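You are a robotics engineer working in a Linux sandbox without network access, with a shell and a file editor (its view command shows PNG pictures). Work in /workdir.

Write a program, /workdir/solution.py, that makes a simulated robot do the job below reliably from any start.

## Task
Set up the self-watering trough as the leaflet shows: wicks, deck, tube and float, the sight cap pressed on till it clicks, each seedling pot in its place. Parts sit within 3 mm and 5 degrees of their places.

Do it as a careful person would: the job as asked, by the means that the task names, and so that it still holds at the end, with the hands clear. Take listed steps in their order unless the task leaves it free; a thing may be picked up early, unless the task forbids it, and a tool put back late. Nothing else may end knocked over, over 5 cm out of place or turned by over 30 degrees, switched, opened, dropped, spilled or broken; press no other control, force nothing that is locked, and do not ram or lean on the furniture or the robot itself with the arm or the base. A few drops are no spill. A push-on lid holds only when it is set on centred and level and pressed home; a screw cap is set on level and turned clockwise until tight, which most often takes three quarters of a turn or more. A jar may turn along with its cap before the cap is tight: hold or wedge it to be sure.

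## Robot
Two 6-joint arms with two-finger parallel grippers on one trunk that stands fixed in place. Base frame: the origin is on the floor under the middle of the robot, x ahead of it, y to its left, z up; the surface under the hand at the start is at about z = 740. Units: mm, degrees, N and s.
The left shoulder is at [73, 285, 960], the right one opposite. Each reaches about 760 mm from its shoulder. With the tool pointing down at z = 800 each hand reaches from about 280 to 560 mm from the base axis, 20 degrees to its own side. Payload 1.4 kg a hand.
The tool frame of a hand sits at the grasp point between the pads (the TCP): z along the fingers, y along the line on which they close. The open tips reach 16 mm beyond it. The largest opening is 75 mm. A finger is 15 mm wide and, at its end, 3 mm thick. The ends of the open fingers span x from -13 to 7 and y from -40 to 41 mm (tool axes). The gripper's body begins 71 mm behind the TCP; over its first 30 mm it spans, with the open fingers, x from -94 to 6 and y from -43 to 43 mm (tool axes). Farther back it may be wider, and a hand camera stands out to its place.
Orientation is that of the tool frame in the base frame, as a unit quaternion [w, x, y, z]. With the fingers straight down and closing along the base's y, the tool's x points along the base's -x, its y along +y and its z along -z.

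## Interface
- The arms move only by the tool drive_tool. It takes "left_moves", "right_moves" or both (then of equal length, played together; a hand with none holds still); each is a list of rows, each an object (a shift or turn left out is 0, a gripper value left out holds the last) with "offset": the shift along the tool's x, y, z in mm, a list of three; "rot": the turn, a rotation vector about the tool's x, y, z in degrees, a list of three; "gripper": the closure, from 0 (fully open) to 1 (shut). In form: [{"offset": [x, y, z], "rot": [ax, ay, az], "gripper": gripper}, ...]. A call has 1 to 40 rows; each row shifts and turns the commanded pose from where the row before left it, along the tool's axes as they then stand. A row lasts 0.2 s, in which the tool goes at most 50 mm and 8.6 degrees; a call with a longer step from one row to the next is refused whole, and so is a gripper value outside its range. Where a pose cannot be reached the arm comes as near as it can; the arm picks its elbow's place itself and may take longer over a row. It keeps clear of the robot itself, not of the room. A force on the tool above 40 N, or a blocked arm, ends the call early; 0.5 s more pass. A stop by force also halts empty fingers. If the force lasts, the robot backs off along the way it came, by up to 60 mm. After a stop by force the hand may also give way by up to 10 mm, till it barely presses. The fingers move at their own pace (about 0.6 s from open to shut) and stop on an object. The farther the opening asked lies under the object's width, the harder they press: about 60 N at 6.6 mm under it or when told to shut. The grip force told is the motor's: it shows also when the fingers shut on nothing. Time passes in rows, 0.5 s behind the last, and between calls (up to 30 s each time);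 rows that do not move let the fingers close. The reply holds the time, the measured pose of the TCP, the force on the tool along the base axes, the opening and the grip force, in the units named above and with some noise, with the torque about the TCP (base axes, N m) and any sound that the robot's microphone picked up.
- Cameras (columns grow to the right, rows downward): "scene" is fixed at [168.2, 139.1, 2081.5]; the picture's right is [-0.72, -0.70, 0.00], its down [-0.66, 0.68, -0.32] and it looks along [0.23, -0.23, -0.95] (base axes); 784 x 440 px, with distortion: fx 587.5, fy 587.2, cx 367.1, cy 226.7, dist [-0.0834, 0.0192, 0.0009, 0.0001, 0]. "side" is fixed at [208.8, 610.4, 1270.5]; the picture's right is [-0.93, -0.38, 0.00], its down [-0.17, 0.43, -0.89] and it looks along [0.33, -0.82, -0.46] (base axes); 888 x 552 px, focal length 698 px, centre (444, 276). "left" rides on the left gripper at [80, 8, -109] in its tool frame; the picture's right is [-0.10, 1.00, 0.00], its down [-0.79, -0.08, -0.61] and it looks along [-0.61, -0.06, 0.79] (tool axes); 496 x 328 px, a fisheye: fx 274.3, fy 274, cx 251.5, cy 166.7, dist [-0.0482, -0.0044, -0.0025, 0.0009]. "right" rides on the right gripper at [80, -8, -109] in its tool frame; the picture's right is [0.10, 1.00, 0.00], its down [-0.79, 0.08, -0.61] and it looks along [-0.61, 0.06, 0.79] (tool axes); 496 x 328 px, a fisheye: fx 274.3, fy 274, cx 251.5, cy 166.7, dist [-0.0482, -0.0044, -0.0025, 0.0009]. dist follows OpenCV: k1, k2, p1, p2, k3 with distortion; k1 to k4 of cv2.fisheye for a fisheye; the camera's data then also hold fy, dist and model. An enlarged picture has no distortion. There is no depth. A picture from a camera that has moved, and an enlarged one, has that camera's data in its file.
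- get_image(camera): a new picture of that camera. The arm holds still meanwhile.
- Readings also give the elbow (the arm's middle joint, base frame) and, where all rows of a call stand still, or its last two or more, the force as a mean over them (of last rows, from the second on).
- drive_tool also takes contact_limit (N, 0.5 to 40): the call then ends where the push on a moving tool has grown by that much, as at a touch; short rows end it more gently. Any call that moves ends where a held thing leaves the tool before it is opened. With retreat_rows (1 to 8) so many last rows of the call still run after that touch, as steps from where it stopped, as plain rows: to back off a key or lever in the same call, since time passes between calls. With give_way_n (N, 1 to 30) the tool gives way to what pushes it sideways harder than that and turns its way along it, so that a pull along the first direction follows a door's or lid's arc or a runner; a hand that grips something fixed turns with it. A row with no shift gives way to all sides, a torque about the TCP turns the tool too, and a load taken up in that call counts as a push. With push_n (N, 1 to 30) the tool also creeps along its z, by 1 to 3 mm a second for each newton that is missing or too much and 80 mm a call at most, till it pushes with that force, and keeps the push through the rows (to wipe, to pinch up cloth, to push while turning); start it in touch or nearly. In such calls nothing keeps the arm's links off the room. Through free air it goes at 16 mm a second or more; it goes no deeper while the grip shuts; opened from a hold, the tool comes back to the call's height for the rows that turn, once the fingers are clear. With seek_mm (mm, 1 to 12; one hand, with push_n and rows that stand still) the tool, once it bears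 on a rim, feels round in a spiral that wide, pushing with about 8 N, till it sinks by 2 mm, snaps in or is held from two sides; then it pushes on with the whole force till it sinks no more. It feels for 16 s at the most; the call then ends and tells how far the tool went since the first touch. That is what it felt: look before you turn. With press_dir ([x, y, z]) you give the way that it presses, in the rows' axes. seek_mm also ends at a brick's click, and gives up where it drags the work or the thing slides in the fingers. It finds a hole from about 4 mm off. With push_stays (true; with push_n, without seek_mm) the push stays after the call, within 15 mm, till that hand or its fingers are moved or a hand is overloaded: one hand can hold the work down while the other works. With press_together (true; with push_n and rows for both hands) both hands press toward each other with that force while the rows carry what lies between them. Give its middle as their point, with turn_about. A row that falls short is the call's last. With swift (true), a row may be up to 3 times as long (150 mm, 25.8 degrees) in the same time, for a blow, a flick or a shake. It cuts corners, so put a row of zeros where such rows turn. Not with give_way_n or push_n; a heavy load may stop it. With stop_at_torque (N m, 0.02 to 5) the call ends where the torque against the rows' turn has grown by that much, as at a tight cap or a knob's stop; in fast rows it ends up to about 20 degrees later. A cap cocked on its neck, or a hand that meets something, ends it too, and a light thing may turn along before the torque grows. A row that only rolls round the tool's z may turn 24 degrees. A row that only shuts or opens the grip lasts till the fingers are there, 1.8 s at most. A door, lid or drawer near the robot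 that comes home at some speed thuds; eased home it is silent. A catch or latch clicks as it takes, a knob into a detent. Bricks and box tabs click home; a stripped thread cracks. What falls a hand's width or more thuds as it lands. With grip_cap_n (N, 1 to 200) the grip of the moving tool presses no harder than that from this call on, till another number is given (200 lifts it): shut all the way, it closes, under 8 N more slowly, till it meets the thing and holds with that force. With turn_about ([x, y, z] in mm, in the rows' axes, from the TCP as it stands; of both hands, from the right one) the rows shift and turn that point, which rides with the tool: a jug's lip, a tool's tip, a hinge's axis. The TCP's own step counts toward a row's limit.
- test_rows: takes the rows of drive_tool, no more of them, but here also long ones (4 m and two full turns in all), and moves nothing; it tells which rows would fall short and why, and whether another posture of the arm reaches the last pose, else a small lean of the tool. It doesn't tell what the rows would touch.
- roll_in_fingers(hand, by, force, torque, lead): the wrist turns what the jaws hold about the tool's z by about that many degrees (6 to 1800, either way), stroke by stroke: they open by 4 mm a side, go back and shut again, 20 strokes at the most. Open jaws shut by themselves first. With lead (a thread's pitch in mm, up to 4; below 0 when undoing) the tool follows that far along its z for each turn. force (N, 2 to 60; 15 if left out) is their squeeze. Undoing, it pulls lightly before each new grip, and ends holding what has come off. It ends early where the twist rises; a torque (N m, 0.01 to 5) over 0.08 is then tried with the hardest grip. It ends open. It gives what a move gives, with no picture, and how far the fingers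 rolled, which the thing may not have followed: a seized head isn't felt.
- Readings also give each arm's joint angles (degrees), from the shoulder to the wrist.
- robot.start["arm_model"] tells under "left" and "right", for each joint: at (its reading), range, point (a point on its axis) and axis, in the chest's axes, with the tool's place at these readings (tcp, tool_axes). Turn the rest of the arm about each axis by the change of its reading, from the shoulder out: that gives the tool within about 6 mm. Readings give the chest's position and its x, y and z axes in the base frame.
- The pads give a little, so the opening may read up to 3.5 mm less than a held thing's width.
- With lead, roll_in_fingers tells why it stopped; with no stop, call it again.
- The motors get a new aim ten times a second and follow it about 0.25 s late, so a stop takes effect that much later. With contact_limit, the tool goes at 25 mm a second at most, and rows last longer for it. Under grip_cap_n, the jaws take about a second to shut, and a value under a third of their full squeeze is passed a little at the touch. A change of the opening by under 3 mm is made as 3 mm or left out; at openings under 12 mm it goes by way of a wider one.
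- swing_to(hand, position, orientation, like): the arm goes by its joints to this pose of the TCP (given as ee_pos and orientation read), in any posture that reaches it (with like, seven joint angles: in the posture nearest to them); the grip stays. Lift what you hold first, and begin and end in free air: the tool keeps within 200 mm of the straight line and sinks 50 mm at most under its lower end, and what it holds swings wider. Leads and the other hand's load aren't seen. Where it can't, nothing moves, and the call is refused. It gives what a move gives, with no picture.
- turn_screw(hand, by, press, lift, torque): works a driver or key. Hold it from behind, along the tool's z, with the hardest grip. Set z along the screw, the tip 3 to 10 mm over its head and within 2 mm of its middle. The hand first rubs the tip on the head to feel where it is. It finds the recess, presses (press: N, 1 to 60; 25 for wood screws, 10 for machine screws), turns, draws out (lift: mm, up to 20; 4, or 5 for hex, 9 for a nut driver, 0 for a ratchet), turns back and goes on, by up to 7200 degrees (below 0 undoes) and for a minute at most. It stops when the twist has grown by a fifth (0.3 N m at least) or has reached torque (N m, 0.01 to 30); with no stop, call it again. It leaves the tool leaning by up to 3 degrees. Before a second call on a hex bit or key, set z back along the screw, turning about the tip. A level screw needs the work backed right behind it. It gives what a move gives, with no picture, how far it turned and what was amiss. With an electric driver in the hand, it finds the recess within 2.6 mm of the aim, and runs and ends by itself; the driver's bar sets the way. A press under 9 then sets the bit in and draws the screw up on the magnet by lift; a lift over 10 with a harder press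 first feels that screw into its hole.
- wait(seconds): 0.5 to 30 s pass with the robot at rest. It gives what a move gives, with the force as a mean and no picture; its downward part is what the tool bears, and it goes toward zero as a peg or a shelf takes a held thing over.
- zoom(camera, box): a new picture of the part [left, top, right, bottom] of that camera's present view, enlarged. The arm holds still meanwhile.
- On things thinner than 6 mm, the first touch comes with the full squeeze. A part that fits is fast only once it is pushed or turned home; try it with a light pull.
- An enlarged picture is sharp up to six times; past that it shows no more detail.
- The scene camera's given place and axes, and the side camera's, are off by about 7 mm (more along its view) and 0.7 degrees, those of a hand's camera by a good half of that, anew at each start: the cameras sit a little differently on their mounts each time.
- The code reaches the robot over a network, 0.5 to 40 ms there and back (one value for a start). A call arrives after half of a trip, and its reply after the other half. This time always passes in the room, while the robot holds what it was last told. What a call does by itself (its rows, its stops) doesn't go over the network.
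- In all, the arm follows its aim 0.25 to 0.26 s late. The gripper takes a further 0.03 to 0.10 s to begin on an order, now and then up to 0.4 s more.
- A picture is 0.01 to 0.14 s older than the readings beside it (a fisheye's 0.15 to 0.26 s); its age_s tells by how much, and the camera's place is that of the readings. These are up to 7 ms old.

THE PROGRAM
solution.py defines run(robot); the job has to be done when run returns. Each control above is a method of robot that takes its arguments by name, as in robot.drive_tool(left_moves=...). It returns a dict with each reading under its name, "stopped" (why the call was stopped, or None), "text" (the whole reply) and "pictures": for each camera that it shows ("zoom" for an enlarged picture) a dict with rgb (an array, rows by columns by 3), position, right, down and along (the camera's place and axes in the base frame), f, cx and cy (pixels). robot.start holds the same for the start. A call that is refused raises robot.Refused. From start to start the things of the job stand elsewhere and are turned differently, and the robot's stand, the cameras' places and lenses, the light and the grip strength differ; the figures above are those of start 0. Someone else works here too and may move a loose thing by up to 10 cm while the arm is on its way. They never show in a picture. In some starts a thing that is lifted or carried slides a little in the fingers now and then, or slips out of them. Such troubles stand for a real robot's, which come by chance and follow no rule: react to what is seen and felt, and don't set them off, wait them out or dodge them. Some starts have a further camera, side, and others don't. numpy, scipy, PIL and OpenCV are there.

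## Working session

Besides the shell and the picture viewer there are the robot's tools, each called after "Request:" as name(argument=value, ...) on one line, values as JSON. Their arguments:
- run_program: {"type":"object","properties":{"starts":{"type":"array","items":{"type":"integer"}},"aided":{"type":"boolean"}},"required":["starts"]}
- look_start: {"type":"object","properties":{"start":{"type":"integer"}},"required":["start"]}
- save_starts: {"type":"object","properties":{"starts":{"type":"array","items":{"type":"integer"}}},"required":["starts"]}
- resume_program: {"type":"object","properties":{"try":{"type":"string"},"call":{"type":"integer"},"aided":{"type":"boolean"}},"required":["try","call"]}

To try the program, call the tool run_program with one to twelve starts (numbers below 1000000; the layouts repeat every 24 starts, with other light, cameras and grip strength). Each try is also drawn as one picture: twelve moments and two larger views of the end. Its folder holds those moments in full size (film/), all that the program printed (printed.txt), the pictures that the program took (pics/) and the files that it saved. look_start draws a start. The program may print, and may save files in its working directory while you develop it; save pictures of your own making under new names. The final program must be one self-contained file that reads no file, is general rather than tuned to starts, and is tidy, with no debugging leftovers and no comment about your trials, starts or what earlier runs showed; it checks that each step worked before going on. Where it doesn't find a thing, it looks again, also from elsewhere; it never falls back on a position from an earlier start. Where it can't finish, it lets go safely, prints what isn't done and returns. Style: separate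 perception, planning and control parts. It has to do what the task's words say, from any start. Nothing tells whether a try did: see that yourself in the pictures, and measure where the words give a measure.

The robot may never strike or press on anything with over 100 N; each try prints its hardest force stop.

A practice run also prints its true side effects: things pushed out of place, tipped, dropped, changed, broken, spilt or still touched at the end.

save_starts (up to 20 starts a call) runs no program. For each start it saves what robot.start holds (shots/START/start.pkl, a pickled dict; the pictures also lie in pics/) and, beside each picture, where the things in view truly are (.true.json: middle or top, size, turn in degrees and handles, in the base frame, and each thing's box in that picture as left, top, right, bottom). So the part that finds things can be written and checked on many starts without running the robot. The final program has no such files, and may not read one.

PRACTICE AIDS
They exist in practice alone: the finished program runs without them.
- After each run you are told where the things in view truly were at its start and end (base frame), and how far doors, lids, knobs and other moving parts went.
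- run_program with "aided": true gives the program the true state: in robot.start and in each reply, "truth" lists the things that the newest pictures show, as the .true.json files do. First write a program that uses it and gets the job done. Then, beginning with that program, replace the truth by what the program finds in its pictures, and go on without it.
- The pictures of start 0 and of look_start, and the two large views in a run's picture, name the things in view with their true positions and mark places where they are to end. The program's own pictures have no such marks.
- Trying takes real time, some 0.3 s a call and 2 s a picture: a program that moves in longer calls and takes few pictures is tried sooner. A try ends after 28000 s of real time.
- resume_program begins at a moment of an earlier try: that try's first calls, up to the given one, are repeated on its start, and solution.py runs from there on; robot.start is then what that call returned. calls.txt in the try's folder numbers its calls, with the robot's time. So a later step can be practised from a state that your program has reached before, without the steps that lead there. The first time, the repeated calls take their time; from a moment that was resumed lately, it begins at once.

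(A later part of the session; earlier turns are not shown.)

Request:
run_program(starts=[357229,303900,115462,129743,317162,883364])

```text
start 357229: the program ran to its end; ended at 586 s after 369 calls; force stops 0; side effects: none; picture: runs/051_start357229/film.png
truly, at the start (base frame, mm): watering trough middle [559.0, -11.0, 771.0], turned -119.0 degrees; clay wick middle [378.0, -293.0, 758.0], turned 162.0 degrees; clay wick middle [535.0, -247.0, 758.0], turned 92.0 degrees; clay wick middle [375.0, -242.0, 758.0], turned 57.0 degrees; pot deck middle [510.0, 262.0, 754.0], turned -177.0 degrees; level tube middle [377.0, -411.0, 775.0], turned 167.0 degrees; level float middle [396.0, -121.0, 789.0], turned -98.0 degrees; pink seedling pot middle [604.0, -385.0, 787.0], turned -92.0 degrees; yellow seedling pot middle [646.0, -238.0, 787.0], turned -94.0 degrees; blue seedling pot middle [443.0, -290.0, 787.0], turned 160.0 degrees; sight cap middle [407.0, 123.0, 755.0], turned -113.0 degrees; parts block middle [402.0, -79.0, 748.0], turned -98.0 degrees; filter screen middle [488.0, -465.0, 757.0], turned -90.0 degrees; valve wheel middle [398.0, -515.0, 753.0], turned -90.0 degrees; filter bowl middle [583.0, -480.0, 767.0], turned -90.0 degrees; address label middle [513.0, 490.0, 815.0], turned -90.0 degrees
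truly, at the end (base frame, mm): watering trough middle [559.0, -11.0, 771.0], turned -119.0 degrees; clay wick middle [578.0, 23.0, 766.0], turned -139.0 degrees; clay wick middle [605.0, 75.0, 766.0], turned 132.0 degrees; clay wick middle [540.0, -46.0, 766.0], turned 77.0 degrees; pot deck middle [559.0, -11.0, 804.0], turned -118.0 degrees; level tube middle [512.0, -98.0, 783.0], turned -152.0 degrees; level float middle [512.0, -97.0, 792.0], turned -109.0 degrees; pink seedling pot middle [606.0, 74.0, 812.0], turned -72.0 degrees; yellow seedling pot middle [577.0, 25.0, 812.0], turned -73.0 degrees; blue seedling pot middle [540.0, -47.0, 812.0], turned -171.0 degrees; sight cap middle [512.0, -98.0, 835.0], turned 117.0 degrees; valve wheel middle [398.0, -515.0, 753.0], turned -90.0 degrees; pressure gauge middle [408.0, -600.0, 755.0], turned -65.0 degrees; plant carton right bottom flap middle [386.0, 685.0, 744.0], turned to -0.0 degrees (shut 90.0, open 0.0); plant carton back bottom flap middle [382.0, 720.0, 751.0], turned to 0.0 degrees (shut 90.0, open 0.0)
truly, parts that move: plant carton right bottom flap turns from 90 (shut) to 0 (open) degrees: -0 at the start, -0 to -0 on the way, -0 at the end; plant carton back bottom flap turns from 90 (shut) to 0 (open) degrees: 0 at the start, 0 to 0 on the way, 0 at the end
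The trough is set up.

start 303900: the program ran to its end; ended at 497 s after 354 calls; force stops 0; side effects: none; picture: runs/051_start303900/film.png
truly, at the start (base frame, mm): watering trough middle [513.0, -136.0, 771.0], turned -104.0 degrees; clay wick middle [398.0, -176.0, 758.0], turned 13.0 degrees; clay wick middle [270.0, -131.0, 758.0], turned 141.0 degrees; clay wick middle [374.0, -381.0, 758.0], turned -171.0 degrees; pot deck middle [401.0, 221.0, 754.0], turned -42.0 degrees; level tube middle [369.0, -227.0, 775.0], turned -43.0 degrees; level float middle [308.0, -113.0, 789.0], turned -90.0 degrees; pink seedling pot middle [470.0, -370.0, 787.0], turned 148.0 degrees; yellow seedling pot middle [274.0, -292.0, 787.0], turned -142.0 degrees; blue seedling pot middle [656.0, -424.0, 787.0], turned 7.0 degrees; sight cap middle [391.0, -97.0, 755.0], turned 165.0 degrees; parts block middle [308.0, -70.0, 748.0], turned -90.0 degrees; filter screen middle [388.0, -515.0, 757.0], turned -90.0 degrees; valve wheel middle [298.0, -565.0, 753.0], turned -90.0 degrees; filter bowl middle [483.0, -530.0, 767.0], turned -90.0 degrees; pressure gauge middle [308.0, -650.0, 755.0], turned -65.0 degrees
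truly, at the end (base frame, mm): watering trough middle [513.0, -136.0, 771.0], turned -104.0 degrees; clay wick middle [503.0, -175.0, 766.0], turned -7.0 degrees; clay wick middle [536.0, -41.0, 766.0], turned 68.0 degrees; clay wick middle [522.0, -97.0, 766.0], turned -152.0 degrees; pot deck middle [513.0, -137.0, 804.0], turned -104.0 degrees; level tube middle [490.0, -232.0, 783.0], turned -57.0 degrees; level float middle [489.0, -232.0, 792.0], turned -117.0 degrees; pink seedling pot middle [537.0, -43.0, 812.0], turned -143.0 degrees; yellow seedling pot middle [522.0, -99.0, 812.0], turned -162.0 degrees; blue seedling pot middle [505.0, -176.0, 812.0], turned 85.0 degrees; sight cap middle [490.0, -232.0, 835.0], turned 144.0 degrees; plant carton right bottom flap middle [286.0, 635.0, 744.0], turned to -0.0 degrees (shut 90.0, open 0.0); valve wheel middle [298.0, -565.0, 753.0], turned -90.0 degrees; plant carton back bottom flap middle [282.0, 670.0, 751.0], turned to 0.0 degrees (shut 90.0, open 0.0); pressure gauge middle [308.0, -650.0, 755.0], turned -65.0 degrees; address label middle [413.0, 440.0, 815.0], turned -90.0 degrees
truly, parts that move: plant carton right bottom flap turns from 90 (shut) to 0 (open) degrees: -0 at the start, -0 to -0 on the way, -0 at the end; plant carton back bottom flap turns from 90 (shut) to 0 (open) degrees: 0 at the start, 0 to 0 on the way, 0 at the end; plant carton right wall turns from 90 (shut) to 0 (open) degrees: 2 at the start, 2 to 2 on the way, 2 at the end
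The trough is set up.

start 115462: the program ran to its end; ended at 566 s after 373 calls; force stops 0; side effects: none; picture: runs/051_start115462/film.png
truly, at the start (base frame, mm): watering trough middle [488.0, -240.0, 771.0], turned -90.0 degrees; clay wick middle [260.0, -388.0, 758.0], turned 62.0 degrees; clay wick middle [420.0, -227.0, 758.0], turned -177.0 degrees; clay wick middle [219.0, -141.0, 758.0], turned -130.0 degrees; pot deck middle [395.0, 2.0, 754.0], turned -170.0 degrees; level tube middle [260.0, -333.0, 775.0], turned -87.0 degrees; level float middle [355.0, -244.0, 789.0], turned -89.0 degrees; pink seedling pot middle [340.0, -387.0, 787.0], turned 2.0 degrees; yellow seedling pot middle [603.0, -571.0, 787.0], turned -146.0 degrees; blue seedling pot middle [307.0, -504.0, 787.0], turned 108.0 degrees; sight cap middle [575.0, -317.0, 755.0], turned 94.0 degrees; parts block middle [354.0, -201.0, 748.0], turned -89.0 degrees; address label middle [413.0, 290.0, 815.0], turned -90.0 degrees; filter screen middle [388.0, -665.0, 757.0], turned -90.0 degrees; label feeder middle [439.0, 290.0, 777.0], turned -90.0 degrees; valve wheel middle [298.0, -715.0, 753.0], turned -90.0 degrees
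truly, at the end (base frame, mm): watering trough middle [488.0, -240.0, 771.0], turned -90.0 degrees; clay wick middle [487.0, -142.0, 766.0], turned 151.0 degrees; clay wick middle [488.0, -280.0, 766.0], turned -167.0 degrees; clay wick middle [488.0, -201.0, 766.0], turned -41.0 degrees; pot deck middle [487.0, -239.0, 804.0], turned -90.0 degrees; level tube middle [489.0, -338.0, 783.0], turned -75.0 degrees; level float middle [488.0, -338.0, 792.0], turned -101.0 degrees; pink seedling pot middle [486.0, -140.0, 812.0], turned 72.0 degrees; yellow seedling pot middle [488.0, -200.0, 812.0], turned -55.0 degrees; blue seedling pot middle [487.0, -280.0, 812.0], turned -152.0 degrees; sight cap middle [489.0, -338.0, 835.0], turned -160.0 degrees; plant carton back bottom flap middle [282.0, 520.0, 751.0], turned to 0.0 degrees (shut 90.0, open 0.0); plant carton right bottom flap middle [286.0, 485.0, 744.0], turned to -0.0 degrees (shut 90.0, open 0.0); valve wheel middle [298.0, -715.0, 753.0], turned -90.0 degrees; plant carton back wall middle [376.0, 520.0, 751.0], turned to 178.0 degrees (shut 90.0, open 0.0); plant carton right wall middle [376.0, 485.0, 744.0], turned to 2.0 degrees (shut 90.0, open 0.0)
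truly, parts that move: plant carton back bottom flap turns from 90 (shut) to 0 (open) degrees: 0 at the start, 0 to 0 on the way, 0 at the end; plant carton right bottom flap turns from 90 (shut) to 0 (open) degrees: -0 at the start, -0 to -0 on the way, -0 at the end; plant carton back wall turns from 90 (shut) to 0 (open) degrees: 178 at the start, 178 to 178 on the way, 178 at the end; plant carton right wall turns from 90 (shut) to 0 (open) degrees: 2 at the start, 2 to 2 on the way, 2 at the end
The trough is set up.

start 129743: the program ran to its end; ended at 542 s after 383 calls; force stops 0; side effects: none; picture: runs/051_start129743/film.png
truly, at the start (base frame, mm): watering trough middle [578.0, -163.0, 771.0], turned 94.0 degrees; clay wick middle [652.0, -141.0, 758.0], turned 115.0 degrees; clay wick middle [353.0, -231.0, 758.0], turned 121.0 degrees; clay wick middle [434.0, -379.0, 758.0], turned 127.0 degrees; pot deck middle [537.0, 92.0, 754.0], turned -14.0 degrees; level tube middle [475.0, -65.0, 775.0], turned -91.0 degrees; level float middle [442.0, -272.0, 789.0], turned -83.0 degrees; pink seedling pot middle [647.0, -377.0, 787.0], turned -180.0 degrees; yellow seedling pot middle [508.0, -532.0, 787.0], turned 25.0 degrees; blue seedling pot middle [559.0, -412.0, 787.0], turned -116.0 degrees; sight cap middle [356.0, -139.0, 755.0], turned -34.0 degrees; parts block middle [436.0, -229.0, 748.0], turned -83.0 degrees; address label middle [513.0, 340.0, 815.0], turned -90.0 degrees
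truly, at the end (base frame, mm): watering trough middle [578.0, -163.0, 771.0], turned 94.0 degrees; clay wick middle [584.0, -260.0, 766.0], turned 33.0 degrees; clay wick middle [580.0, -202.0, 766.0], turned 121.0 degrees; clay wick middle [576.0, -123.0, 766.0], turned 156.0 degrees; pot deck middle [578.0, -163.0, 804.0], turned 94.0 degrees; level tube middle [572.0, -65.0, 783.0], turned -113.0 degrees; level float middle [572.0, -65.0, 792.0], turned -61.0 degrees; pink seedling pot middle [583.0, -262.0, 812.0], turned -110.0 degrees; yellow seedling pot middle [581.0, -203.0, 812.0], turned 116.0 degrees; blue seedling pot middle [574.0, -123.0, 812.0], turned -46.0 degrees; sight cap middle [572.0, -65.0, 835.0], turned -149.0 degrees; plant carton back bottom flap middle [382.0, 570.0, 751.0], turned to 0.0 degrees (shut 90.0, open 0.0); plant carton right bottom flap middle [386.0, 535.0, 744.0], turned to -0.0 degrees (shut 90.0, open 0.0); valve wheel middle [398.0, -665.0, 753.0], turned -90.0 degrees; plant carton front bottom flap middle [382.0, 720.0, 742.0], turned to 0.0 degrees (shut 90.0, open 0.0); plant carton left bottom flap middle [386.0, 755.0, 748.0], turned to 0.0 degrees (shut 90.0, open 0.0)
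truly, parts that move: plant carton back bottom flap turns from 90 (shut) to 0 (open) degrees: 0 at the start, 0 to 0 on the way, 0 at the end; plant carton right bottom flap turns from 90 (shut) to 0 (open) degrees: -0 at the start, -0 to -0 on the way, -0 at the end; plant carton front bottom flap turns from 90 (shut) to 0 (open) degrees: 0 at the start, 0 to 0 on the way, 0 at the end; plant carton left bottom flap turns from 90 (shut) to 0 (open) degrees: 0 at the start, 0 to 0 on the way, 0 at the end
Trouble: the wick may have been moved
Trouble: the deck isn't where it was
Trouble: the sight cap isn't where it was
The trough is set up.

start 317162: the program ran to its end; ended at 936 s after 550 calls; force stops 0; side effects: wt dome on the floor; picture: runs/051_start317162/film.png
truly, at the start (base frame, mm): watering trough middle [622.0, -163.0, 771.0], turned 82.0 degrees; clay wick middle [383.0, -256.0, 758.0], turned -21.0 degrees; clay wick middle [524.0, 191.0, 758.0], turned -82.0 degrees; clay wick middle [465.0, -14.0, 758.0], turned -134.0 degrees; pot deck middle [559.0, 102.0, 754.0], turned -7.0 degrees; level tube middle [454.0, -383.0, 775.0], turned 130.0 degrees; level float middle [363.0, -127.0, 789.0], turned -110.0 degrees; pink seedling pot middle [458.0, -299.0, 787.0], turned 131.0 degrees; yellow seedling pot middle [613.0, -428.0, 787.0], turned 59.0 degrees; blue seedling pot middle [503.0, -97.0, 787.0], turned -47.0 degrees; sight cap middle [509.0, -186.0, 755.0], turned 5.0 degrees; parts block middle [378.0, -86.0, 748.0], turned -110.0 degrees; address label middle [513.0, 390.0, 815.0], turned -90.0 degrees; label feeder middle [539.0, 390.0, 777.0], turned -90.0 degrees; filter screen middle [488.0, -565.0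, 757.0], turned -90.0 degrees; valve wheel middle [398.0, -615.0, 753.0], turned -90.0 degrees
truly, at the end (base frame, mm): watering trough middle [622.0, -163.0, 771.0], turned 82.0 degrees; clay wick middle [607.0, -260.0, 766.0], turned -31.0 degrees; clay wick middle [627.0, -123.0, 766.0], turned -153.0 degrees; clay wick middle [616.0, -202.0, 766.0], turned -167.0 degrees; pot deck middle [620.0, -164.0, 804.0], turned 82.0 degrees; level tube middle [634.0, -66.0, 783.0], turned 174.0 degrees; level float middle [634.0, -67.0, 792.0], turned -120.0 degrees; pink seedling pot middle [458.0, -299.0, 787.0], turned 131.0 degrees; yellow seedling pot middle [613.0, -428.0, 787.0], turned 59.0 degrees; blue seedling pot middle [503.0, -97.0, 787.0], turned -47.0 degrees; sight cap middle [-491.0, -267.0, 15.0], turned 69.0 degrees; valve wheel middle [398.0, -615.0, 753.0], turned -90.0 degrees; plant carton back bottom flap middle [382.0, 620.0, 751.0], turned to 0.0 degrees (shut 90.0, open 0.0); plant carton right bottom flap middle [386.0, 585.0, 744.0], turned to -0.0 degrees (shut 90.0, open 0.0); pressure gauge middle [408.0, -700.0, 755.0], turned -65.0 degrees
truly, parts that move: plant carton back bottom flap turns from 90 (shut) to 0 (open) degrees: 0 at the start, 0 to 0 on the way, 0 at the end; plant carton right bottom flap turns from 90 (shut) to 0 (open) degrees: -0 at the start, -0 to -0 on the way, -0 at the end; plant carton right wall turns from 90 (shut) to 0 (open) degrees: 2 at the start, 2 to 2 on the way, 2 at the end; plant carton right top flap turns from 90 (shut) to 0 (open) degrees: -0 at the start, -0 to -0 on the way, -0 at the end
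Trouble: the tube doesn't go in
Trouble: the tube doesn't go in
Trouble: the tube doesn't go in
Trouble: the sight cap slipped out of the fingers
Trouble: the sight cap isn't where it was
Trouble: the sight cap isn't where it was
Trouble: the sight cap isn't where it was
Trouble: the sight cap isn't where it was
Trouble: the sight cap isn't where it was
Trouble: the sight cap isn't where it was
Trouble: the sight cap isn't where it was
Not done: sight cap, yellow pot, pink pot, blue pot

start 883364: the program ran to its end; ended at 856 s after 452 calls; force stops 0; side effects: none; picture: runs/051_start883364/film.png
truly, at the start (base frame, mm): watering trough middle [664.0, -156.0, 771.0], turned -90.0 degrees; clay wick middle [594.0, -330.0, 758.0], turned -98.0 degrees; clay wick middle [557.0, -286.0, 758.0], turned -83.0 degrees; clay wick middle [396.0, -383.0, 758.0], turned 105.0 degrees; pot deck middle [516.0, 127.0, 754.0], turned 120.0 degrees; level tube middle [399.0, -340.0, 775.0], turned 23.0 degrees; level float middle [459.0, -228.0, 789.0], turned -84.0 degrees; pink seedling pot middle [539.0, -118.0, 787.0], turned 166.0 degrees; yellow seedling pot middle [574.0, -208.0, 787.0], turned -84.0 degrees; blue seedling pot middle [473.0, -416.0, 787.0], turned 105.0 degrees; sight cap middle [365.0, -165.0, 755.0], turned 104.0 degrees; parts block middle [454.0, -185.0, 748.0], turned -84.0 degrees; filter screen middle [538.0, -615.0, 757.0], turned -90.0 degrees
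truly, at the end (base frame, mm): watering trough middle [664.0, -156.0, 771.0], turned -90.0 degrees; clay wick middle [664.0, -195.0, 766.0], turned -98.0 degrees; clay wick middle [663.0, -116.0, 766.0], turned -62.0 degrees; clay wick middle [663.0, -58.0, 766.0], turned 96.0 degrees; pot deck middle [663.0, -155.0, 804.0], turned -90.0 degrees; level tube middle [665.0, -254.0, 783.0], turned 37.0 degrees; level float middle [664.0, -253.0, 792.0], turned -90.0 degrees; pink seedling pot middle [663.0, -56.0, 812.0], turned 155.0 degrees; yellow seedling pot middle [664.0, -115.0, 812.0], turned -104.0 degrees; blue seedling pot middle [664.0, -195.0, 812.0], turned 135.0 degrees; sight cap middle [665.0, -254.0, 835.0], turned -162.0 degrees; plant carton back bottom flap middle [432.0, 570.0, 751.0], turned to 0.0 degrees (shut 90.0, open 0.0); plant carton right bottom flap middle [436.0, 535.0, 744.0], turned to -0.0 degrees (shut 90.0, open 0.0)
truly, parts that move: plant carton back bottom flap turns from 90 (shut) to 0 (open) degrees: 0 at the start, 0 to 0 on the way, 0 at the end; plant carton right bottom flap turns from 90 (shut) to 0 (open) degrees: -0 at the start, -0 to -0 on the way, -0 at the end; plant carton right wall turns from 90 (shut) to 0 (open) degrees: 2 at the start, 2 to 2 on the way, 2 at the end
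Trouble: the wick isn't where it was
Trouble: the wick isn't where it was
Trouble: the wick isn't where it was
Trouble: the wick isn't where it was
Trouble: the wick isn't where it was
Trouble: the wick isn't where it was
Trouble: the sight cap may have been moved
The trough is set up.
```

View /workdir/runs/051_start317162/film.png

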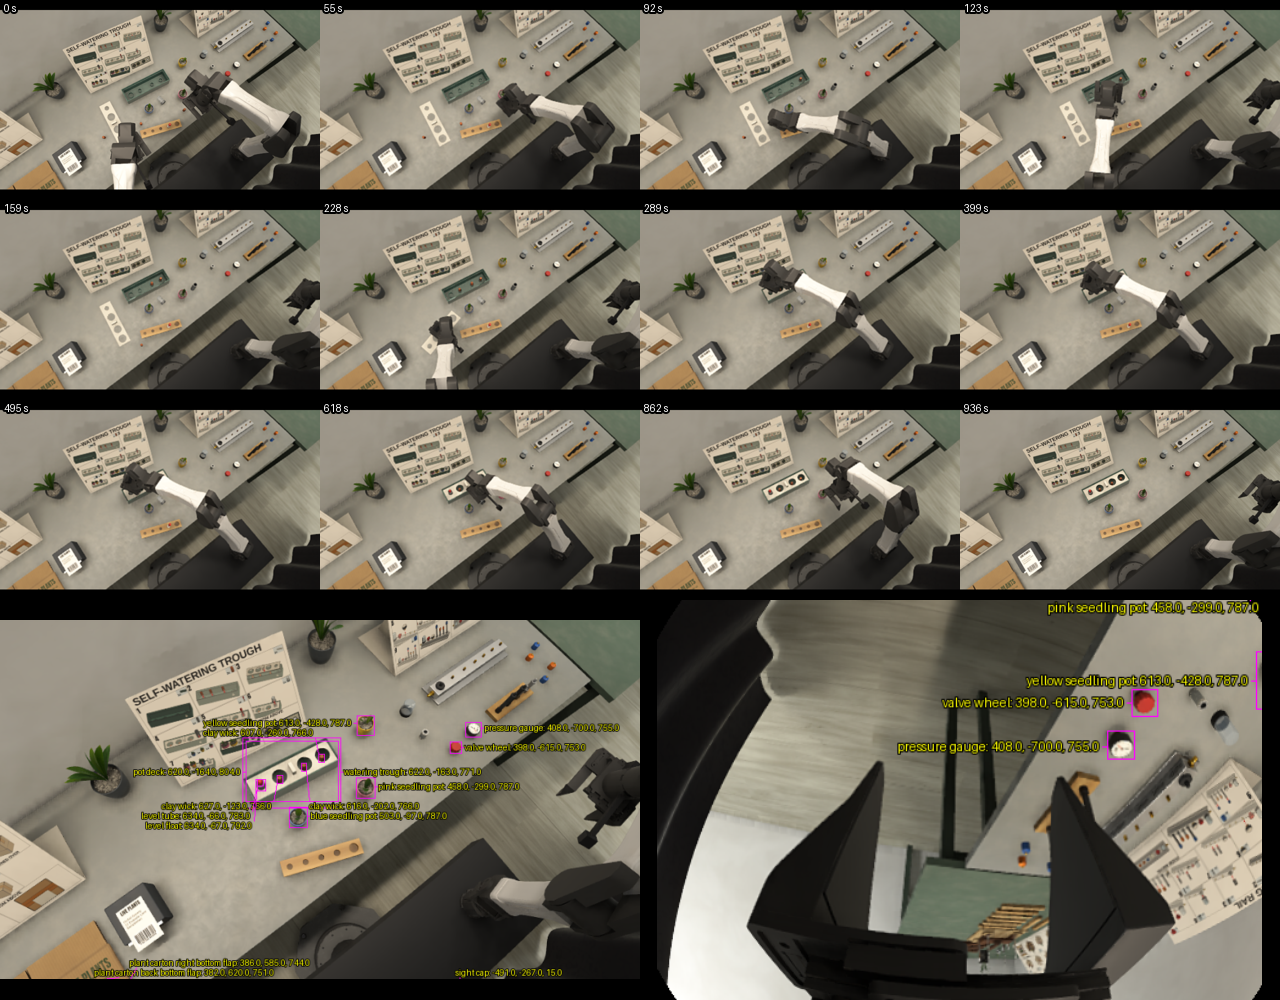

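```bash
cd /workdir; python3 - <<'E'
import glob,json,os,numpy as np
d='runs/051_start317162'
calls=[(int(l.split()[0]),float(l.split()[1])) for l in open(d+'/calls.txt') if 'zoom' in l]
files=sorted(glob.glob(d+'/pics/*_zoom.png'),key=lambda f:int(os.path.basename(f).split('_')[0]))
print(' '.join(f"{c}:{t:.0f}" for (c,t),f in zip(calls,files[-len(calls):]) if json.load(open(f[:-4]+'.json'))['position'][2]>1500))
E
python3 dev/build.py dev/log.py
```

```text
11:12 12:12 13:12 14:12 225:348 226:348 227:348 228:348 286:424 287:424 288:424 289:424 363:518 364:518 365:518 366:518 452:636 453:636 454:636 455:636 464:667 465:667 466:667 467:667 476:701 477:701 478:701 479:701 487:731 488:731 489:731 490:731 498:758 499:758 500:758 501:758 513:793 514:793 515:793 516:793 524:826 525:826 526:826 527:826
```

```bash
cd /workdir/dev; python3 sheet.py 051_start317162 600 640; sed -n 436,452p ../runs/051_start317162/calls.txt
```

```text
455 635.7 [ 314.   45. 1753.] [ 0.22 -0.16 -0.96]
454 635.7 [ 314.   45. 1753.] [ 0.22 -0.16 -0.96]
453 635.6 [ 314.   45. 1753.] [ 0.22 -0.16 -0.96]
452 635.6 [ 314.   45. 1753.] [ 0.22 -0.16 -0.96]
445 623.1 [ 405. -200.  851.] [ 0.8   0.12 -0.59]
439 617.8 [ 401. -201.  870.] [ 0.79  0.12 -0.61]
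437 612.0 [ 394. -198.  901.] [ 0.8   0.13 -0.58]
435 606.0 [ 499. -113.  929.] [ 0.89  0.41 -0.23]
436 612.0 s drive_tool
437 612.0 s zoom
438 617.8 s drive_tool
439 617.8 s zoom
440 619.0 s drive_tool
441 619.9 s drive_tool
442 621.2 s drive_tool
443 622.2 s drive_tool
444 623.1 s drive_tool
445 623.1 s zoom
446 624.4 s drive_tool
447 625.3 s drive_tool
448 626.5 s drive_tool
449 627.8 s drive_tool
450 632.0 s drive_tool
451 635.5 s drive_tool
452 635.6 s zoom
```

View /workdir/v/a.png

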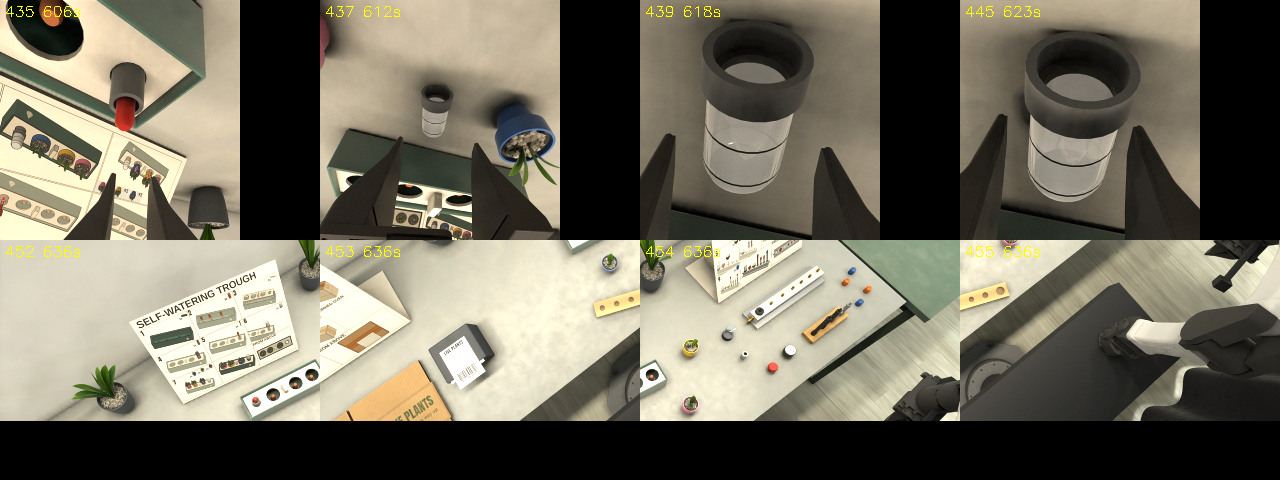

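Request:
run_program(starts=[317162,883364])

```text
start 317162: the program ran to its end; ended at 592 s after 408 calls; force stops 0; side effects: none; picture: runs/052_start317162/film.png
truly, at the start (base frame, mm): watering trough middle [622.0, -163.0, 771.0], turned 82.0 degrees; clay wick middle [383.0, -256.0, 758.0], turned -21.0 degrees; clay wick middle [524.0, 191.0, 758.0], turned -82.0 degrees; clay wick middle [465.0, -14.0, 758.0], turned -134.0 degrees; pot deck middle [559.0, 102.0, 754.0], turned -7.0 degrees; level tube middle [454.0, -383.0, 775.0], turned 130.0 degrees; level float middle [363.0, -127.0, 789.0], turned -110.0 degrees; pink seedling pot middle [458.0, -299.0, 787.0], turned 131.0 degrees; yellow seedling pot middle [613.0, -428.0, 787.0], turned 59.0 degrees; blue seedling pot middle [503.0, -97.0, 787.0], turned -47.0 degrees; sight cap middle [509.0, -186.0, 755.0], turned 5.0 degrees; parts block middle [378.0, -86.0, 748.0], turned -110.0 degrees; address label middle [513.0, 390.0, 815.0], turned -90.0 degrees; label feeder middle [539.0, 390.0, 777.0], turned -90.0 degrees; filter screen middle [488.0, -565.0, 757.0], turned -90.0 degrees; valve wheel middle [398.0, -615.0, 753.0], turned -90.0 degrees
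truly, at the end (base frame, mm): watering trough middle [622.0, -163.0, 771.0], turned 82.0 degrees; clay wick middle [608.0, -260.0, 766.0], turned -32.0 degrees; clay wick middle [627.0, -123.0, 766.0], turned -154.0 degrees; clay wick middle [616.0, -203.0, 766.0], turned -154.0 degrees; pot deck middle [621.0, -164.0, 804.0], turned 82.0 degrees; level tube middle [635.0, -66.0, 783.0], turned 179.0 degrees; level float middle [634.0, -66.0, 792.0], turned -120.0 degrees; pink seedling pot middle [607.0, -259.0, 812.0], turned -179.0 degrees; yellow seedling pot middle [615.0, -203.0, 812.0], turned 119.0 degrees; blue seedling pot middle [626.0, -125.0, 812.0], turned -27.0 degrees; sight cap middle [635.0, -66.0, 835.0], turned 137.0 degrees; valve wheel middle [398.0, -615.0, 753.0], turned -90.0 degrees; plant carton back bottom flap middle [382.0, 620.0, 751.0], turned to 0.0 degrees (shut 90.0, open 0.0); plant carton right bottom flap middle [386.0, 585.0, 744.0], turned to -0.0 degrees (shut 90.0, open 0.0); pressure gauge middle [408.0, -700.0, 755.0], turned -65.0 degrees
truly, parts that move: plant carton back bottom flap turns from 90 (shut) to 0 (open) degrees: 0 at the start, 0 to 0 on the way, 0 at the end; plant carton right bottom flap turns from 90 (shut) to 0 (open) degrees: -0 at the start, -0 to -0 on the way, -0 at the end; plant carton right wall turns from 90 (shut) to 0 (open) degrees: 2 at the start, 2 to 2 on the way, 2 at the end; plant carton right top flap turns from 90 (shut) to 0 (open) degrees: -0 at the start, -0 to -0 on the way, -0 at the end
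The trough is set up.

start 883364: the program ran to its end; ended at 820 s after 436 calls; force stops 0; side effects: none; picture: runs/052_start883364/film.png
truly, at the start (base frame, mm): watering trough middle [664.0, -156.0, 771.0], turned -90.0 degrees; clay wick middle [594.0, -330.0, 758.0], turned -98.0 degrees; clay wick middle [557.0, -286.0, 758.0], turned -83.0 degrees; clay wick middle [396.0, -383.0, 758.0], turned 105.0 degrees; pot deck middle [516.0, 127.0, 754.0], turned 120.0 degrees; level tube middle [399.0, -340.0, 775.0], turned 23.0 degrees; level float middle [459.0, -228.0, 789.0], turned -84.0 degrees; pink seedling pot middle [539.0, -118.0, 787.0], turned 166.0 degrees; yellow seedling pot middle [574.0, -208.0, 787.0], turned -84.0 degrees; blue seedling pot middle [473.0, -416.0, 787.0], turned 105.0 degrees; sight cap middle [365.0, -165.0, 755.0], turned 104.0 degrees; parts block middle [454.0, -185.0, 748.0], turned -84.0 degrees; filter screen middle [538.0, -615.0, 757.0], turned -90.0 degrees
truly, at the end (base frame, mm): watering trough middle [664.0, -156.0, 771.0], turned -90.0 degrees; clay wick middle [664.0, -195.0, 766.0], turned -101.0 degrees; clay wick middle [663.0, -58.0, 766.0], turned -81.0 degrees; clay wick middle [664.0, -116.0, 766.0], turned 64.0 degrees; pot deck middle [663.0, -155.0, 804.0], turned -90.0 degrees; level tube middle [664.0, -254.0, 783.0], turned 21.0 degrees; level float middle [664.0, -253.0, 792.0], turned -91.0 degrees; pink seedling pot middle [662.0, -57.0, 812.0], turned 166.0 degrees; yellow seedling pot middle [664.0, -114.0, 812.0], turned -103.0 degrees; blue seedling pot middle [664.0, -196.0, 812.0], turned 135.0 degrees; sight cap middle [664.0, -254.0, 835.0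], turned -166.0 degrees; plant carton back bottom flap middle [432.0, 570.0, 751.0], turned to 0.0 degrees (shut 90.0, open 0.0); plant carton right bottom flap middle [436.0, 535.0, 744.0], turned to -0.0 degrees (shut 90.0, open 0.0)
truly, parts that move: plant carton back bottom flap turns from 90 (shut) to 0 (open) degrees: 0 at the start, 0 to 0 on the way, 0 at the end; plant carton right bottom flap turns from 90 (shut) to 0 (open) degrees: -0 at the start, -0 to -0 on the way, -0 at the end; plant carton right wall turns from 90 (shut) to 0 (open) degrees: 2 at the start, 2 to 2 on the way, 2 at the end; plant carton front bottom flap turns from 90 (shut) to 0 (open) degrees: 0 at the start, 0 to 0 on the way, 0 at the end
Trouble: the wick isn't where it was
Trouble: the wick isn't where it was
Trouble: the wick isn't where it was
Trouble: the wick isn't where it was
Trouble: the wick isn't where it was
Trouble: the wick isn't where it was
Trouble: the sight cap may have been moved
Trouble: the sight cap isn't where it was
The trough is set up.
```

```bash
cd /workdir; sed -n 1,175p src/f_plan.py
```

```text
# ======================================================================================
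# Planning: free space, the hops of a part to its seat, and the arm's ways
# ======================================================================================

FAR = 25.0          # clearances count up to this
HOP_COST = 3.0
FULL_GAP = 75.0
TRAVEL = TABLE + 110      # a travelling hand and its load stay above this height, clear of any part wherever it stands
# ways to try round an obstacle: so much higher, and so much farther back
DETOURS = ((0, 0), (35, 0), (70, 0), (0, -50), (70, -50), (35, 60), (110, 0), (110, 60), (170, 140))
TRUNK = (60, 0, 0, 112, 440, 0, 876)      # the prism round the robot's own body that the hands must stay out of


class Room:
    """The obstacles: the table, the known things and the clutter of unknown ones."""

    def __init__(self, things, clutter):
        self.prisms = [TRUNK] + [p for t in things if t.kind is not LEAFLET for p in t.kind.prisms(t.pose)]
        self.wedges = [hull(t.corners) for t in things if t.kind is LEAFLET]
        self.clutter = clutter

    def distance(self, points, table=True):
        """How far the points are from the nearest obstacle."""
        flat = points.reshape(-1, 3)
        d = np.minimum(flat[:, 2] - TABLE if table else np.inf, self.clutter.distance(flat))
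        for planes in self.wedges:
            d = np.minimum(d, (flat @ planes[:, :3].T + planes[:, 3]).max(1))
        low = np.flatnonzero(flat[:, 2] < max(p[-1] for p in self.prisms) + 2 * FAR)
        x, y, z = flat[low].T.copy()
        for px, py, yaw, a, b, r, top in self.prisms:
            c, s = direction(yaw)[:2]
            k = np.flatnonzero((np.abs(x - px) < a * abs(c) + b * abs(s) + r + 2 * FAR)
                               & (np.abs(y - py) < a * abs(s) + b * abs(c) + r + 2 * FAR) & (z < top + 2 * FAR))
            dx, dy = x[k] - px, y[k] - py
            u, v, up = np.abs(dx * c + dy * s) - a, np.abs(dy * c - dx * s) - b, z[k] - top
            side = np.hypot(np.maximum(u, 0), np.maximum(v, 0)) + np.minimum(np.maximum(u, v), 0) - r
            apart = np.hypot(np.maximum(side, 0), np.maximum(up, 0)) + np.minimum(np.maximum(side, up), 0)
            d[low[k]] = np.minimum(d[low[k]], apart)
        return d.reshape(points.shape[:-1])

    def clearance(self, poses, balls, table=True):
        """How far the balls, carried by each of the poses, keep from everything."""
        points = balls[:, :3] @ poses[..., :3, :3].swapaxes(-1, -2) + poses[..., None, :3, 3]
        return np.minimum((self.distance(points, table) - balls[:, 3]).min(-1), FAR)

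    def arm_clearance(self, arm, q, balls):
        """The same for a hand at these joint angles; the wrist's motor and the upper arm near the camera count too."""
        poses, points, axes = arm.chain(q)
        motor = self.distance(points[..., 4, :] - 66 * axes[..., 4, :]) - 52
        camera = poses[..., :3, :] @ (85, 0, -116, 1) - points[..., 1, :]
        upper = unit(points[..., 2, :] - points[..., 1, :])
        beside = camera - upper * np.clip((camera * upper).sum(-1, keepdims=True), -60, arm.UPPER[2])
        return np.min([self.clearance(poses, balls), motor, np.linalg.norm(beside, axis=-1) - 78], axis=0)


class Site:
    """Where a part is taken or left: its pose, how high it must rise from there, and the fingers' play round it."""

    def __init__(self, pose, rise=30.0, play=6.0, penalty=0.0, seat=None, drop=0.0):
        self.pose, self.rise, self.play, self.penalty, self.seat, self.drop = pose, rise, play, penalty, seat, drop

    def spins(self, kind):
        """The part's poses that look alike here."""
        if not kind.round:
            return self.pose[None]
        if self.pose[2, 2] > 0.7:
            return self.pose @ frame(about(2, np.arange(0, 360, 10) - heading(self.pose[:3, 0])))
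        return self.pose @ frame(about(2, heading(self.pose[2, :2]) + np.arange(0, 360, 12)))


class Seat:
    """A part's place in the thing that guides it there.

    `gates` are the heights over that place at which the part's foot meets an opening, of which one may be `snug`;
    `drops` are the heights at which it may be let go, each with a penalty.
    """

    def __init__(self, guide, x, z, gates, rise, play, drops, snug=None):
        self.guide, self.local, self.gates, self.snug = guide, frame(None, (x, 0, z)), gates, snug
        self.rise, self.play, self.drops = rise, play, drops

    @property
    def pose(self):
        return self.guide.pose @ self.local

    def sites(self):
        return [Site(shifted(self.pose, drop * UP), self.rise - drop, self.play, penalty, self, drop)
                for drop, penalty in self.drops]

    def outline(self, thing):
        """Points round the held part and what shows the place that it is to enter."""
        if self.guide.kind is TROUGH:
            return self.guide.corners
        mouth = [apply(self.pose, ring_points(thing.kind.radius + 12, self.gates[0] + dz, n=8)) for dz in (-20, 0)]
        return np.vstack([thing.corners, *mouth])

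    def offset(self, thing):
        """How far the part's foot, or either end of a long part, is off to the side."""
        feet = np.array([(0, 0, 0)] if thing.kind.round else [(-125, 0, 0), (125, 0, 0)])
        return np.hypot(*(apply(inv(self.pose) @ thing.pose, feet) - feet).T[:2]).max()

    def lean(self, thing):
        return angle_between(self.pose[:3, 2], thing.pose[:3, 2])

    def height(self, thing):
        return (inv(self.pose) @ thing.pose)[2, 3]

    def holds(self, thing):
        """Whether the part sits in this place."""
        middle = apply(inv(self.pose) @ thing.pose, thing.kind.shape.centre) - thing.kind.shape.centre
        return np.linalg.norm(middle) < 3.0 and self.lean(thing) < (5.0 if thing.kind.round else 1.5)


class Hop:
    """One pick and place: the hand, its grasp, the two sites and the tool's poses there."""

    def __init__(self, hand, grasp, source, target, take, leave):
        self.hand, self.grasp = hand, grasp
        self.source, self.target, self.take, self.leave = source, target, take, leave


def opening(grasp, site):
    """The gap between the fingers as they come to a site or leave it."""
    return min(grasp.width + 2 * site.play, FULL_GAP)


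def hold_costs(room, arm, poses, gap, rise):
    """How awkward each of the tool poses is, from 0 to infinity (blocked or out of reach)."""
    cost = np.full(poses.shape[:-2], np.inf)
    q, slack = arm.solve(poses)
    slack = np.minimum(slack, arm.solve(shifted(poses, np.multiply.outer(rise, UP)))[1])
    roll = np.arcsin(np.clip(poses[..., 2, 1], -1, 1)) / DEG
    ok = (slack > 2.5) & (poses[..., 2, 2] < -0.3) & (np.abs(roll) < 30)
    if ok.any():
        clear = room.arm_clearance(arm, q[ok], hand_balls(gap))
        awkward = (np.maximum(9 - clear, 0) / 3.5) ** 2 + (np.maximum(9 - slack[ok], 0) / 4) ** 2 + (roll[ok] / 15) ** 2
        awkward += 8 * np.maximum(1.5 - clear, 0) + (q[ok][:, 4] / 45) ** 2 + (q[ok][:, 5] / 130) ** 2
        cost[ok] = np.where(clear > -3, awkward, np.inf)
    return cost


def site_costs(room, options, kind, sites):
    """For each site and option (hand, grasp): the least cost of holding the part there, and the tool's pose for it."""
    costs, poses = np.full((len(sites), len(options)), np.inf), np.zeros((len(sites), len(options), 4, 4))
    spins = [site.spins(kind) for site in sites]
    for key in {(len(s), site.play) for s, site in zip(spins, sites)}:
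        group = [i for i, site in enumerate(sites) if (len(spins[i]), site.play) == key]
        parts, rise = np.array([spins[i] for i in group]), np.array([[sites[i].rise] for i in group])
        for k, (hand, grasp) in enumerate(options):
            tools = parts @ grasp.pose
            cost = hold_costs(room, hand.arm, tools, opening(grasp, sites[group[0]]), rise)
            best = np.arange(len(group)), cost.argmin(1)
            costs[group, k], poses[group, k] = cost[best] + grasp.penalty / 2, tools[best]
    return costs + np.array([site.penalty for site in sites]).reshape(-1, 1), poses


def resting_sites(room, kind, lying, nearest):
    """Free places on the table, not nearer to the robot than x = `nearest`, where a part can wait."""
    spots = np.array([(x, y, TABLE) for x in np.arange(nearest, 620, 25) for y in range(-600, 601, 25)], float)
    spots = spots[room.clutter.on_table(spots[:, None] + ring_points(35, 0, n=8)).all(1)]
    turns = [np.eye(3)] if kind.round else about(2, np.arange(0, 360, 15))
    if lying:
        turns = about(2, np.arange(0, 360, 30)) @ about(1, 90)
    least_clear, spacing, unsteady = 20 if kind.round else 10, 70 if lying else 45, kind is FLOAT and not lying
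    sites = []
    for R in turns:
        poses = frame(R, spots + lying * (UP * (kind.radius + kind.spare) - R[:, 2] * kind.height / 2))
        footprint = apply(frame(R), kind.corners()) + poses[:, None, :3, 3]
        clear = room.clearance(poses, kind.balls(), table=False) * room.clutter.on_table(footprint).all(1)
        chosen = []
        for i in np.argsort(-clear, kind="stable"):
            if clear[i] > least_clear and all(np.abs(spots[i] - spots[j]).max() > spacing for j in chosen):
                chosen.append(i)
        sites += [Site(poses[i], penalty=((FAR - clear[i]) / 12) ** 2 + 3 * unsteady) for i in chosen]
    return sites
```

```bash
cd /workdir; grep -n "approach\|take \|insert\|set_down" runs/052_start317162/out.txt | grep -v "\->.*None" | cut -c1-150 | sed -n 9,40p; echo; grep -n "wick\|!!\|survey\|search" runs/052_start883364/out.txt | cut -c1-170 | head -70
```

```text
100:set_down [c86 193s] az -40 tilt 22 at [364.  51. 801.] gap 13.1
105:approach [c92 200s] wick right az 50 tilt 29 at [364.  46. 777.] -> az 20 tilt 29 at [ 624. -126.  785.] seat
110:take [c95 211s] wick right az 50 tilt 29 at [365.  47. 777.] w 14 play 7.0
121:insert [c109 231s] az 10 tilt 30 at [ 626. -124.  858.] drop 0 gap 12.9
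139:approach [c124 252s] deck left az -97 tilt 40 at [558. 108. 764.] -> az 15 tilt 40 at [486.  98. 764.] stop
142:take [c127 265s] deck left az -97 tilt 40 at [559. 108. 764.] w 12 play 7.0
155:set_down [c143 291s] az 14 tilt 46 at [485.  98. 803.] gap 11.2
160:approach [c150 299s] deck right az 15 tilt 29 at [489.  98. 765.] -> az -8 tilt 29 at [ 618. -164.  815.] seat
164:take [c153 309s] deck right az 15 tilt 29 at [489.  99. 765.] w 12 play 7.0
175:insert [c164 326s] az -8 tilt 28 at [ 615. -166.  833.] drop 0 gap 11.6
190:approach [c174 340s] tube right az -10 tilt 40 at [ 450. -384.  806.] -> az 40 tilt 40 at [631. -71. 819.] seat
194:take [c177 346s] tube right az -10 tilt 40 at [ 449. -384.  806.] w 24 play 7.0
205:insert [c187 363s] az 40 tilt 40 at [631. -71. 875.] drop 4 gap 23.0
258:approach [c234 452s] float right az 30 tilt 40 at [ 358. -132.  829.] -> az 20 tilt 40 at [628. -69. 842.] seat
262:take [c236 458s] float right az 30 tilt 39 at [ 359. -131.  829.] w 13 play 7.0
273:insert [c248 482s] az 19 tilt 40 at [629. -69. 915.] drop 10 gap 12.1
294:approach [c263 514s] sight cap right az 6 tilt 13 at [ 510. -187.  765.] -> az 30 tilt 15 at [367.  75. 765.] stop
301:take [c265 525s] sight cap right az 6 tilt 13 at [ 511. -188.  765.] w 26.5 play 7.0
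312:set_down [c277 549s] az 30 tilt 15 at [367.  73. 795.] gap 26.4
317:approach [c284 558s] sight cap left az 30 tilt -35 at [375.  81. 763.] -> az -30 tilt 55 at [627. -63. 844.] seat
321:take [c287 569s] sight cap left az 30 tilt -32 at [374.  80. 764.] w 26.5 play 7.0
332:insert [c300 590s] az -30 tilt 60 at [630. -62. 880.] drop 0 gap 25.8
385:approach [c331 674s] yellow pot right az -10 tilt 29 at [ 610. -430.  792.] -> az 50 tilt 29 at [ 613. -208.  822.] seat
388:take [c334 684s] yellow pot right az -10 tilt 29 at [ 610. -430.  792.] w 50 play 7.0
399:insert [c344 704s] az 50 tilt 28 at [ 611. -208.  849.] drop 5 gap 49.0
413:approach [c354 721s] pink pot right az -0 tilt 29 at [ 455. -303.  791.] -> az 50 tilt 29 at [ 605. -266.  822.] seat
417:take [c356 725s] pink pot right az -0 tilt 29 at [ 455. -302.  791.] w 50 play 7.0
428:insert [c366 743s] az 50 tilt 29 at [ 602. -267.  853.] drop 5 gap 49.0
442:approach [c377 763s] blue pot right az 30 tilt 35 at [ 499. -101.  791.] -> az 60 tilt 35 at [ 624. -130.  821.] seat
447:take [c380 768s] blue pot right az 30 tilt 35 at [ 499. -101.  791.] w 50 play 7.0
458:insert [c394 788s] az 50 tilt 35 at [ 622. -127.  853.] drop 10 gap 49.0

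6:survey [c10 14s] 
7:   survey c14 -> None ['deck']
16:approach [c17 70s] wick right az 0 tilt 35 at [ 583. -334.  776.] -> az 0 tilt 35 at [ 653. -199.  785.] seat
18:  m5 c19 wick/loose True n70 found 1.00 score 0.68 sur 4 d [ 5.26  1.65 -2.32] lean 0.3 at [ 593. -333.  740.]
22:  m- c19 wick/loose None
23:  m- c19 wick/loose None
24:take [c19 76s] wick right az -0 tilt 35 at [ 586. -333.  776.] w 14 play 7.0
25:  m8 c21 wick/loose True n70 found 1.00 score 0.69 sur 0 d [ 0.23 -0.28  0.3 ] lean 0.1 at [ 592. -333.  740.]
28:  m9 c24 wick/loose True n70 found 0.93 score 0.61 sur 0 d [0.59 0.22 0.82] lean 0.1 at [ 592. -333.  740.]
34:  m10 c30 wick/held True n46 found 0.96 score 0.73 sur 0 d [ 0.3   0.01 -0.21] lean 1.3 at [ 660. -198.  810.]
39:  m- c35 wick/held None
43:  m- c37 wick/held None
50:  m15 c43 wick/seated True n21 found 1.00 score 0.78 sur 1 d [-0.61  1.01  0.11] lean 0.9 at [ 663. -197.  748.]
51:   sits c43 -> True wick rel [-0.46  0.12 -0.04] off 0.48 lean 0.7
53:approach [c43 120s] wick right az 0 tilt 40 at [ 546. -286.  776.] -> az 20 tilt 40 at [ 658. -119.  788.] seat
59:  m- c45 wick/loose None
60:  m- c45 wick/loose None
61:sight [c45 126s] wick
67:  m- c47 wick/loose None
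68:  m- c47 wick/loose None
74:  m- c49 wick/loose None
75:  m- c49 wick/loose None
76:!! Trouble: the wick isn't where it was
78:survey [c50 136s] 
79:   survey c54 -> None ['deck']
80:approach [c54 146s] wick right az 0 tilt 40 at [ 547. -287.  776.] -> az 20 tilt 40 at [ 658. -118.  788.] seat
86:  m- c56 wick/loose None
87:  m- c56 wick/loose None
88:sight [c56 153s] wick
94:  m- c58 wick/loose None
95:  m- c58 wick/loose None
101:  m- c60 wick/loose None
102:  m- c60 wick/loose None
103:!! Trouble: the wick isn't where it was
105:survey [c61 164s] 
106:   survey c65 -> None ['deck']
107:approach [c65 174s] wick right az 0 tilt 45 at [ 546. -287.  775.] -> az 0 tilt 45 at [658. -57. 787.] seat
113:  m- c67 wick/loose None
114:  m- c67 wick/loose None
115:sight [c67 182s] wick
121:  m- c69 wick/loose None
122:  m- c69 wick/loose None
128:  m- c71 wick/loose None
129:  m- c71 wick/loose None
130:!! Trouble: the wick isn't where it was
132:survey [c72 193s] 
133:   survey c76 -> None ['deck']
134:approach [c76 203s] wick right az 0 tilt 45 at [ 546. -287.  775.] -> az 0 tilt 45 at [655. -57. 787.] seat
140:  m- c78 wick/loose None
141:  m- c78 wick/loose None
142:sight [c78 212s] wick
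148:  m- c80 wick/loose None
149:  m- c80 wick/loose None
155:  m- c82 wick/loose None
156:  m- c82 wick/loose None
157:!! Trouble: the wick isn't where it was
159:survey [c83 223s] 
160:   survey c87 -> None ['deck']
161:approach [c87 232s] wick right az 0 tilt 45 at [ 546. -287.  775.] -> az 0 tilt 45 at [653. -56. 787.] seat
167:  m- c89 wick/loose None
168:  m- c89 wick/loose None
169:sight [c89 242s] wick
175:  m- c91 wick/loose None
176:  m- c91 wick/loose None
182:  m- c93 wick/loose None
183:  m- c93 wick/loose None
184:!! Trouble: the wick isn't where it was
186:survey [c94 253s] 
187:   survey c98 -> None ['deck']
188:approach [c98 263s] wick right az 0 tilt 45 at [ 546. -287.  775.] -> az 0 tilt 45 at [653. -55. 787.] seat
```

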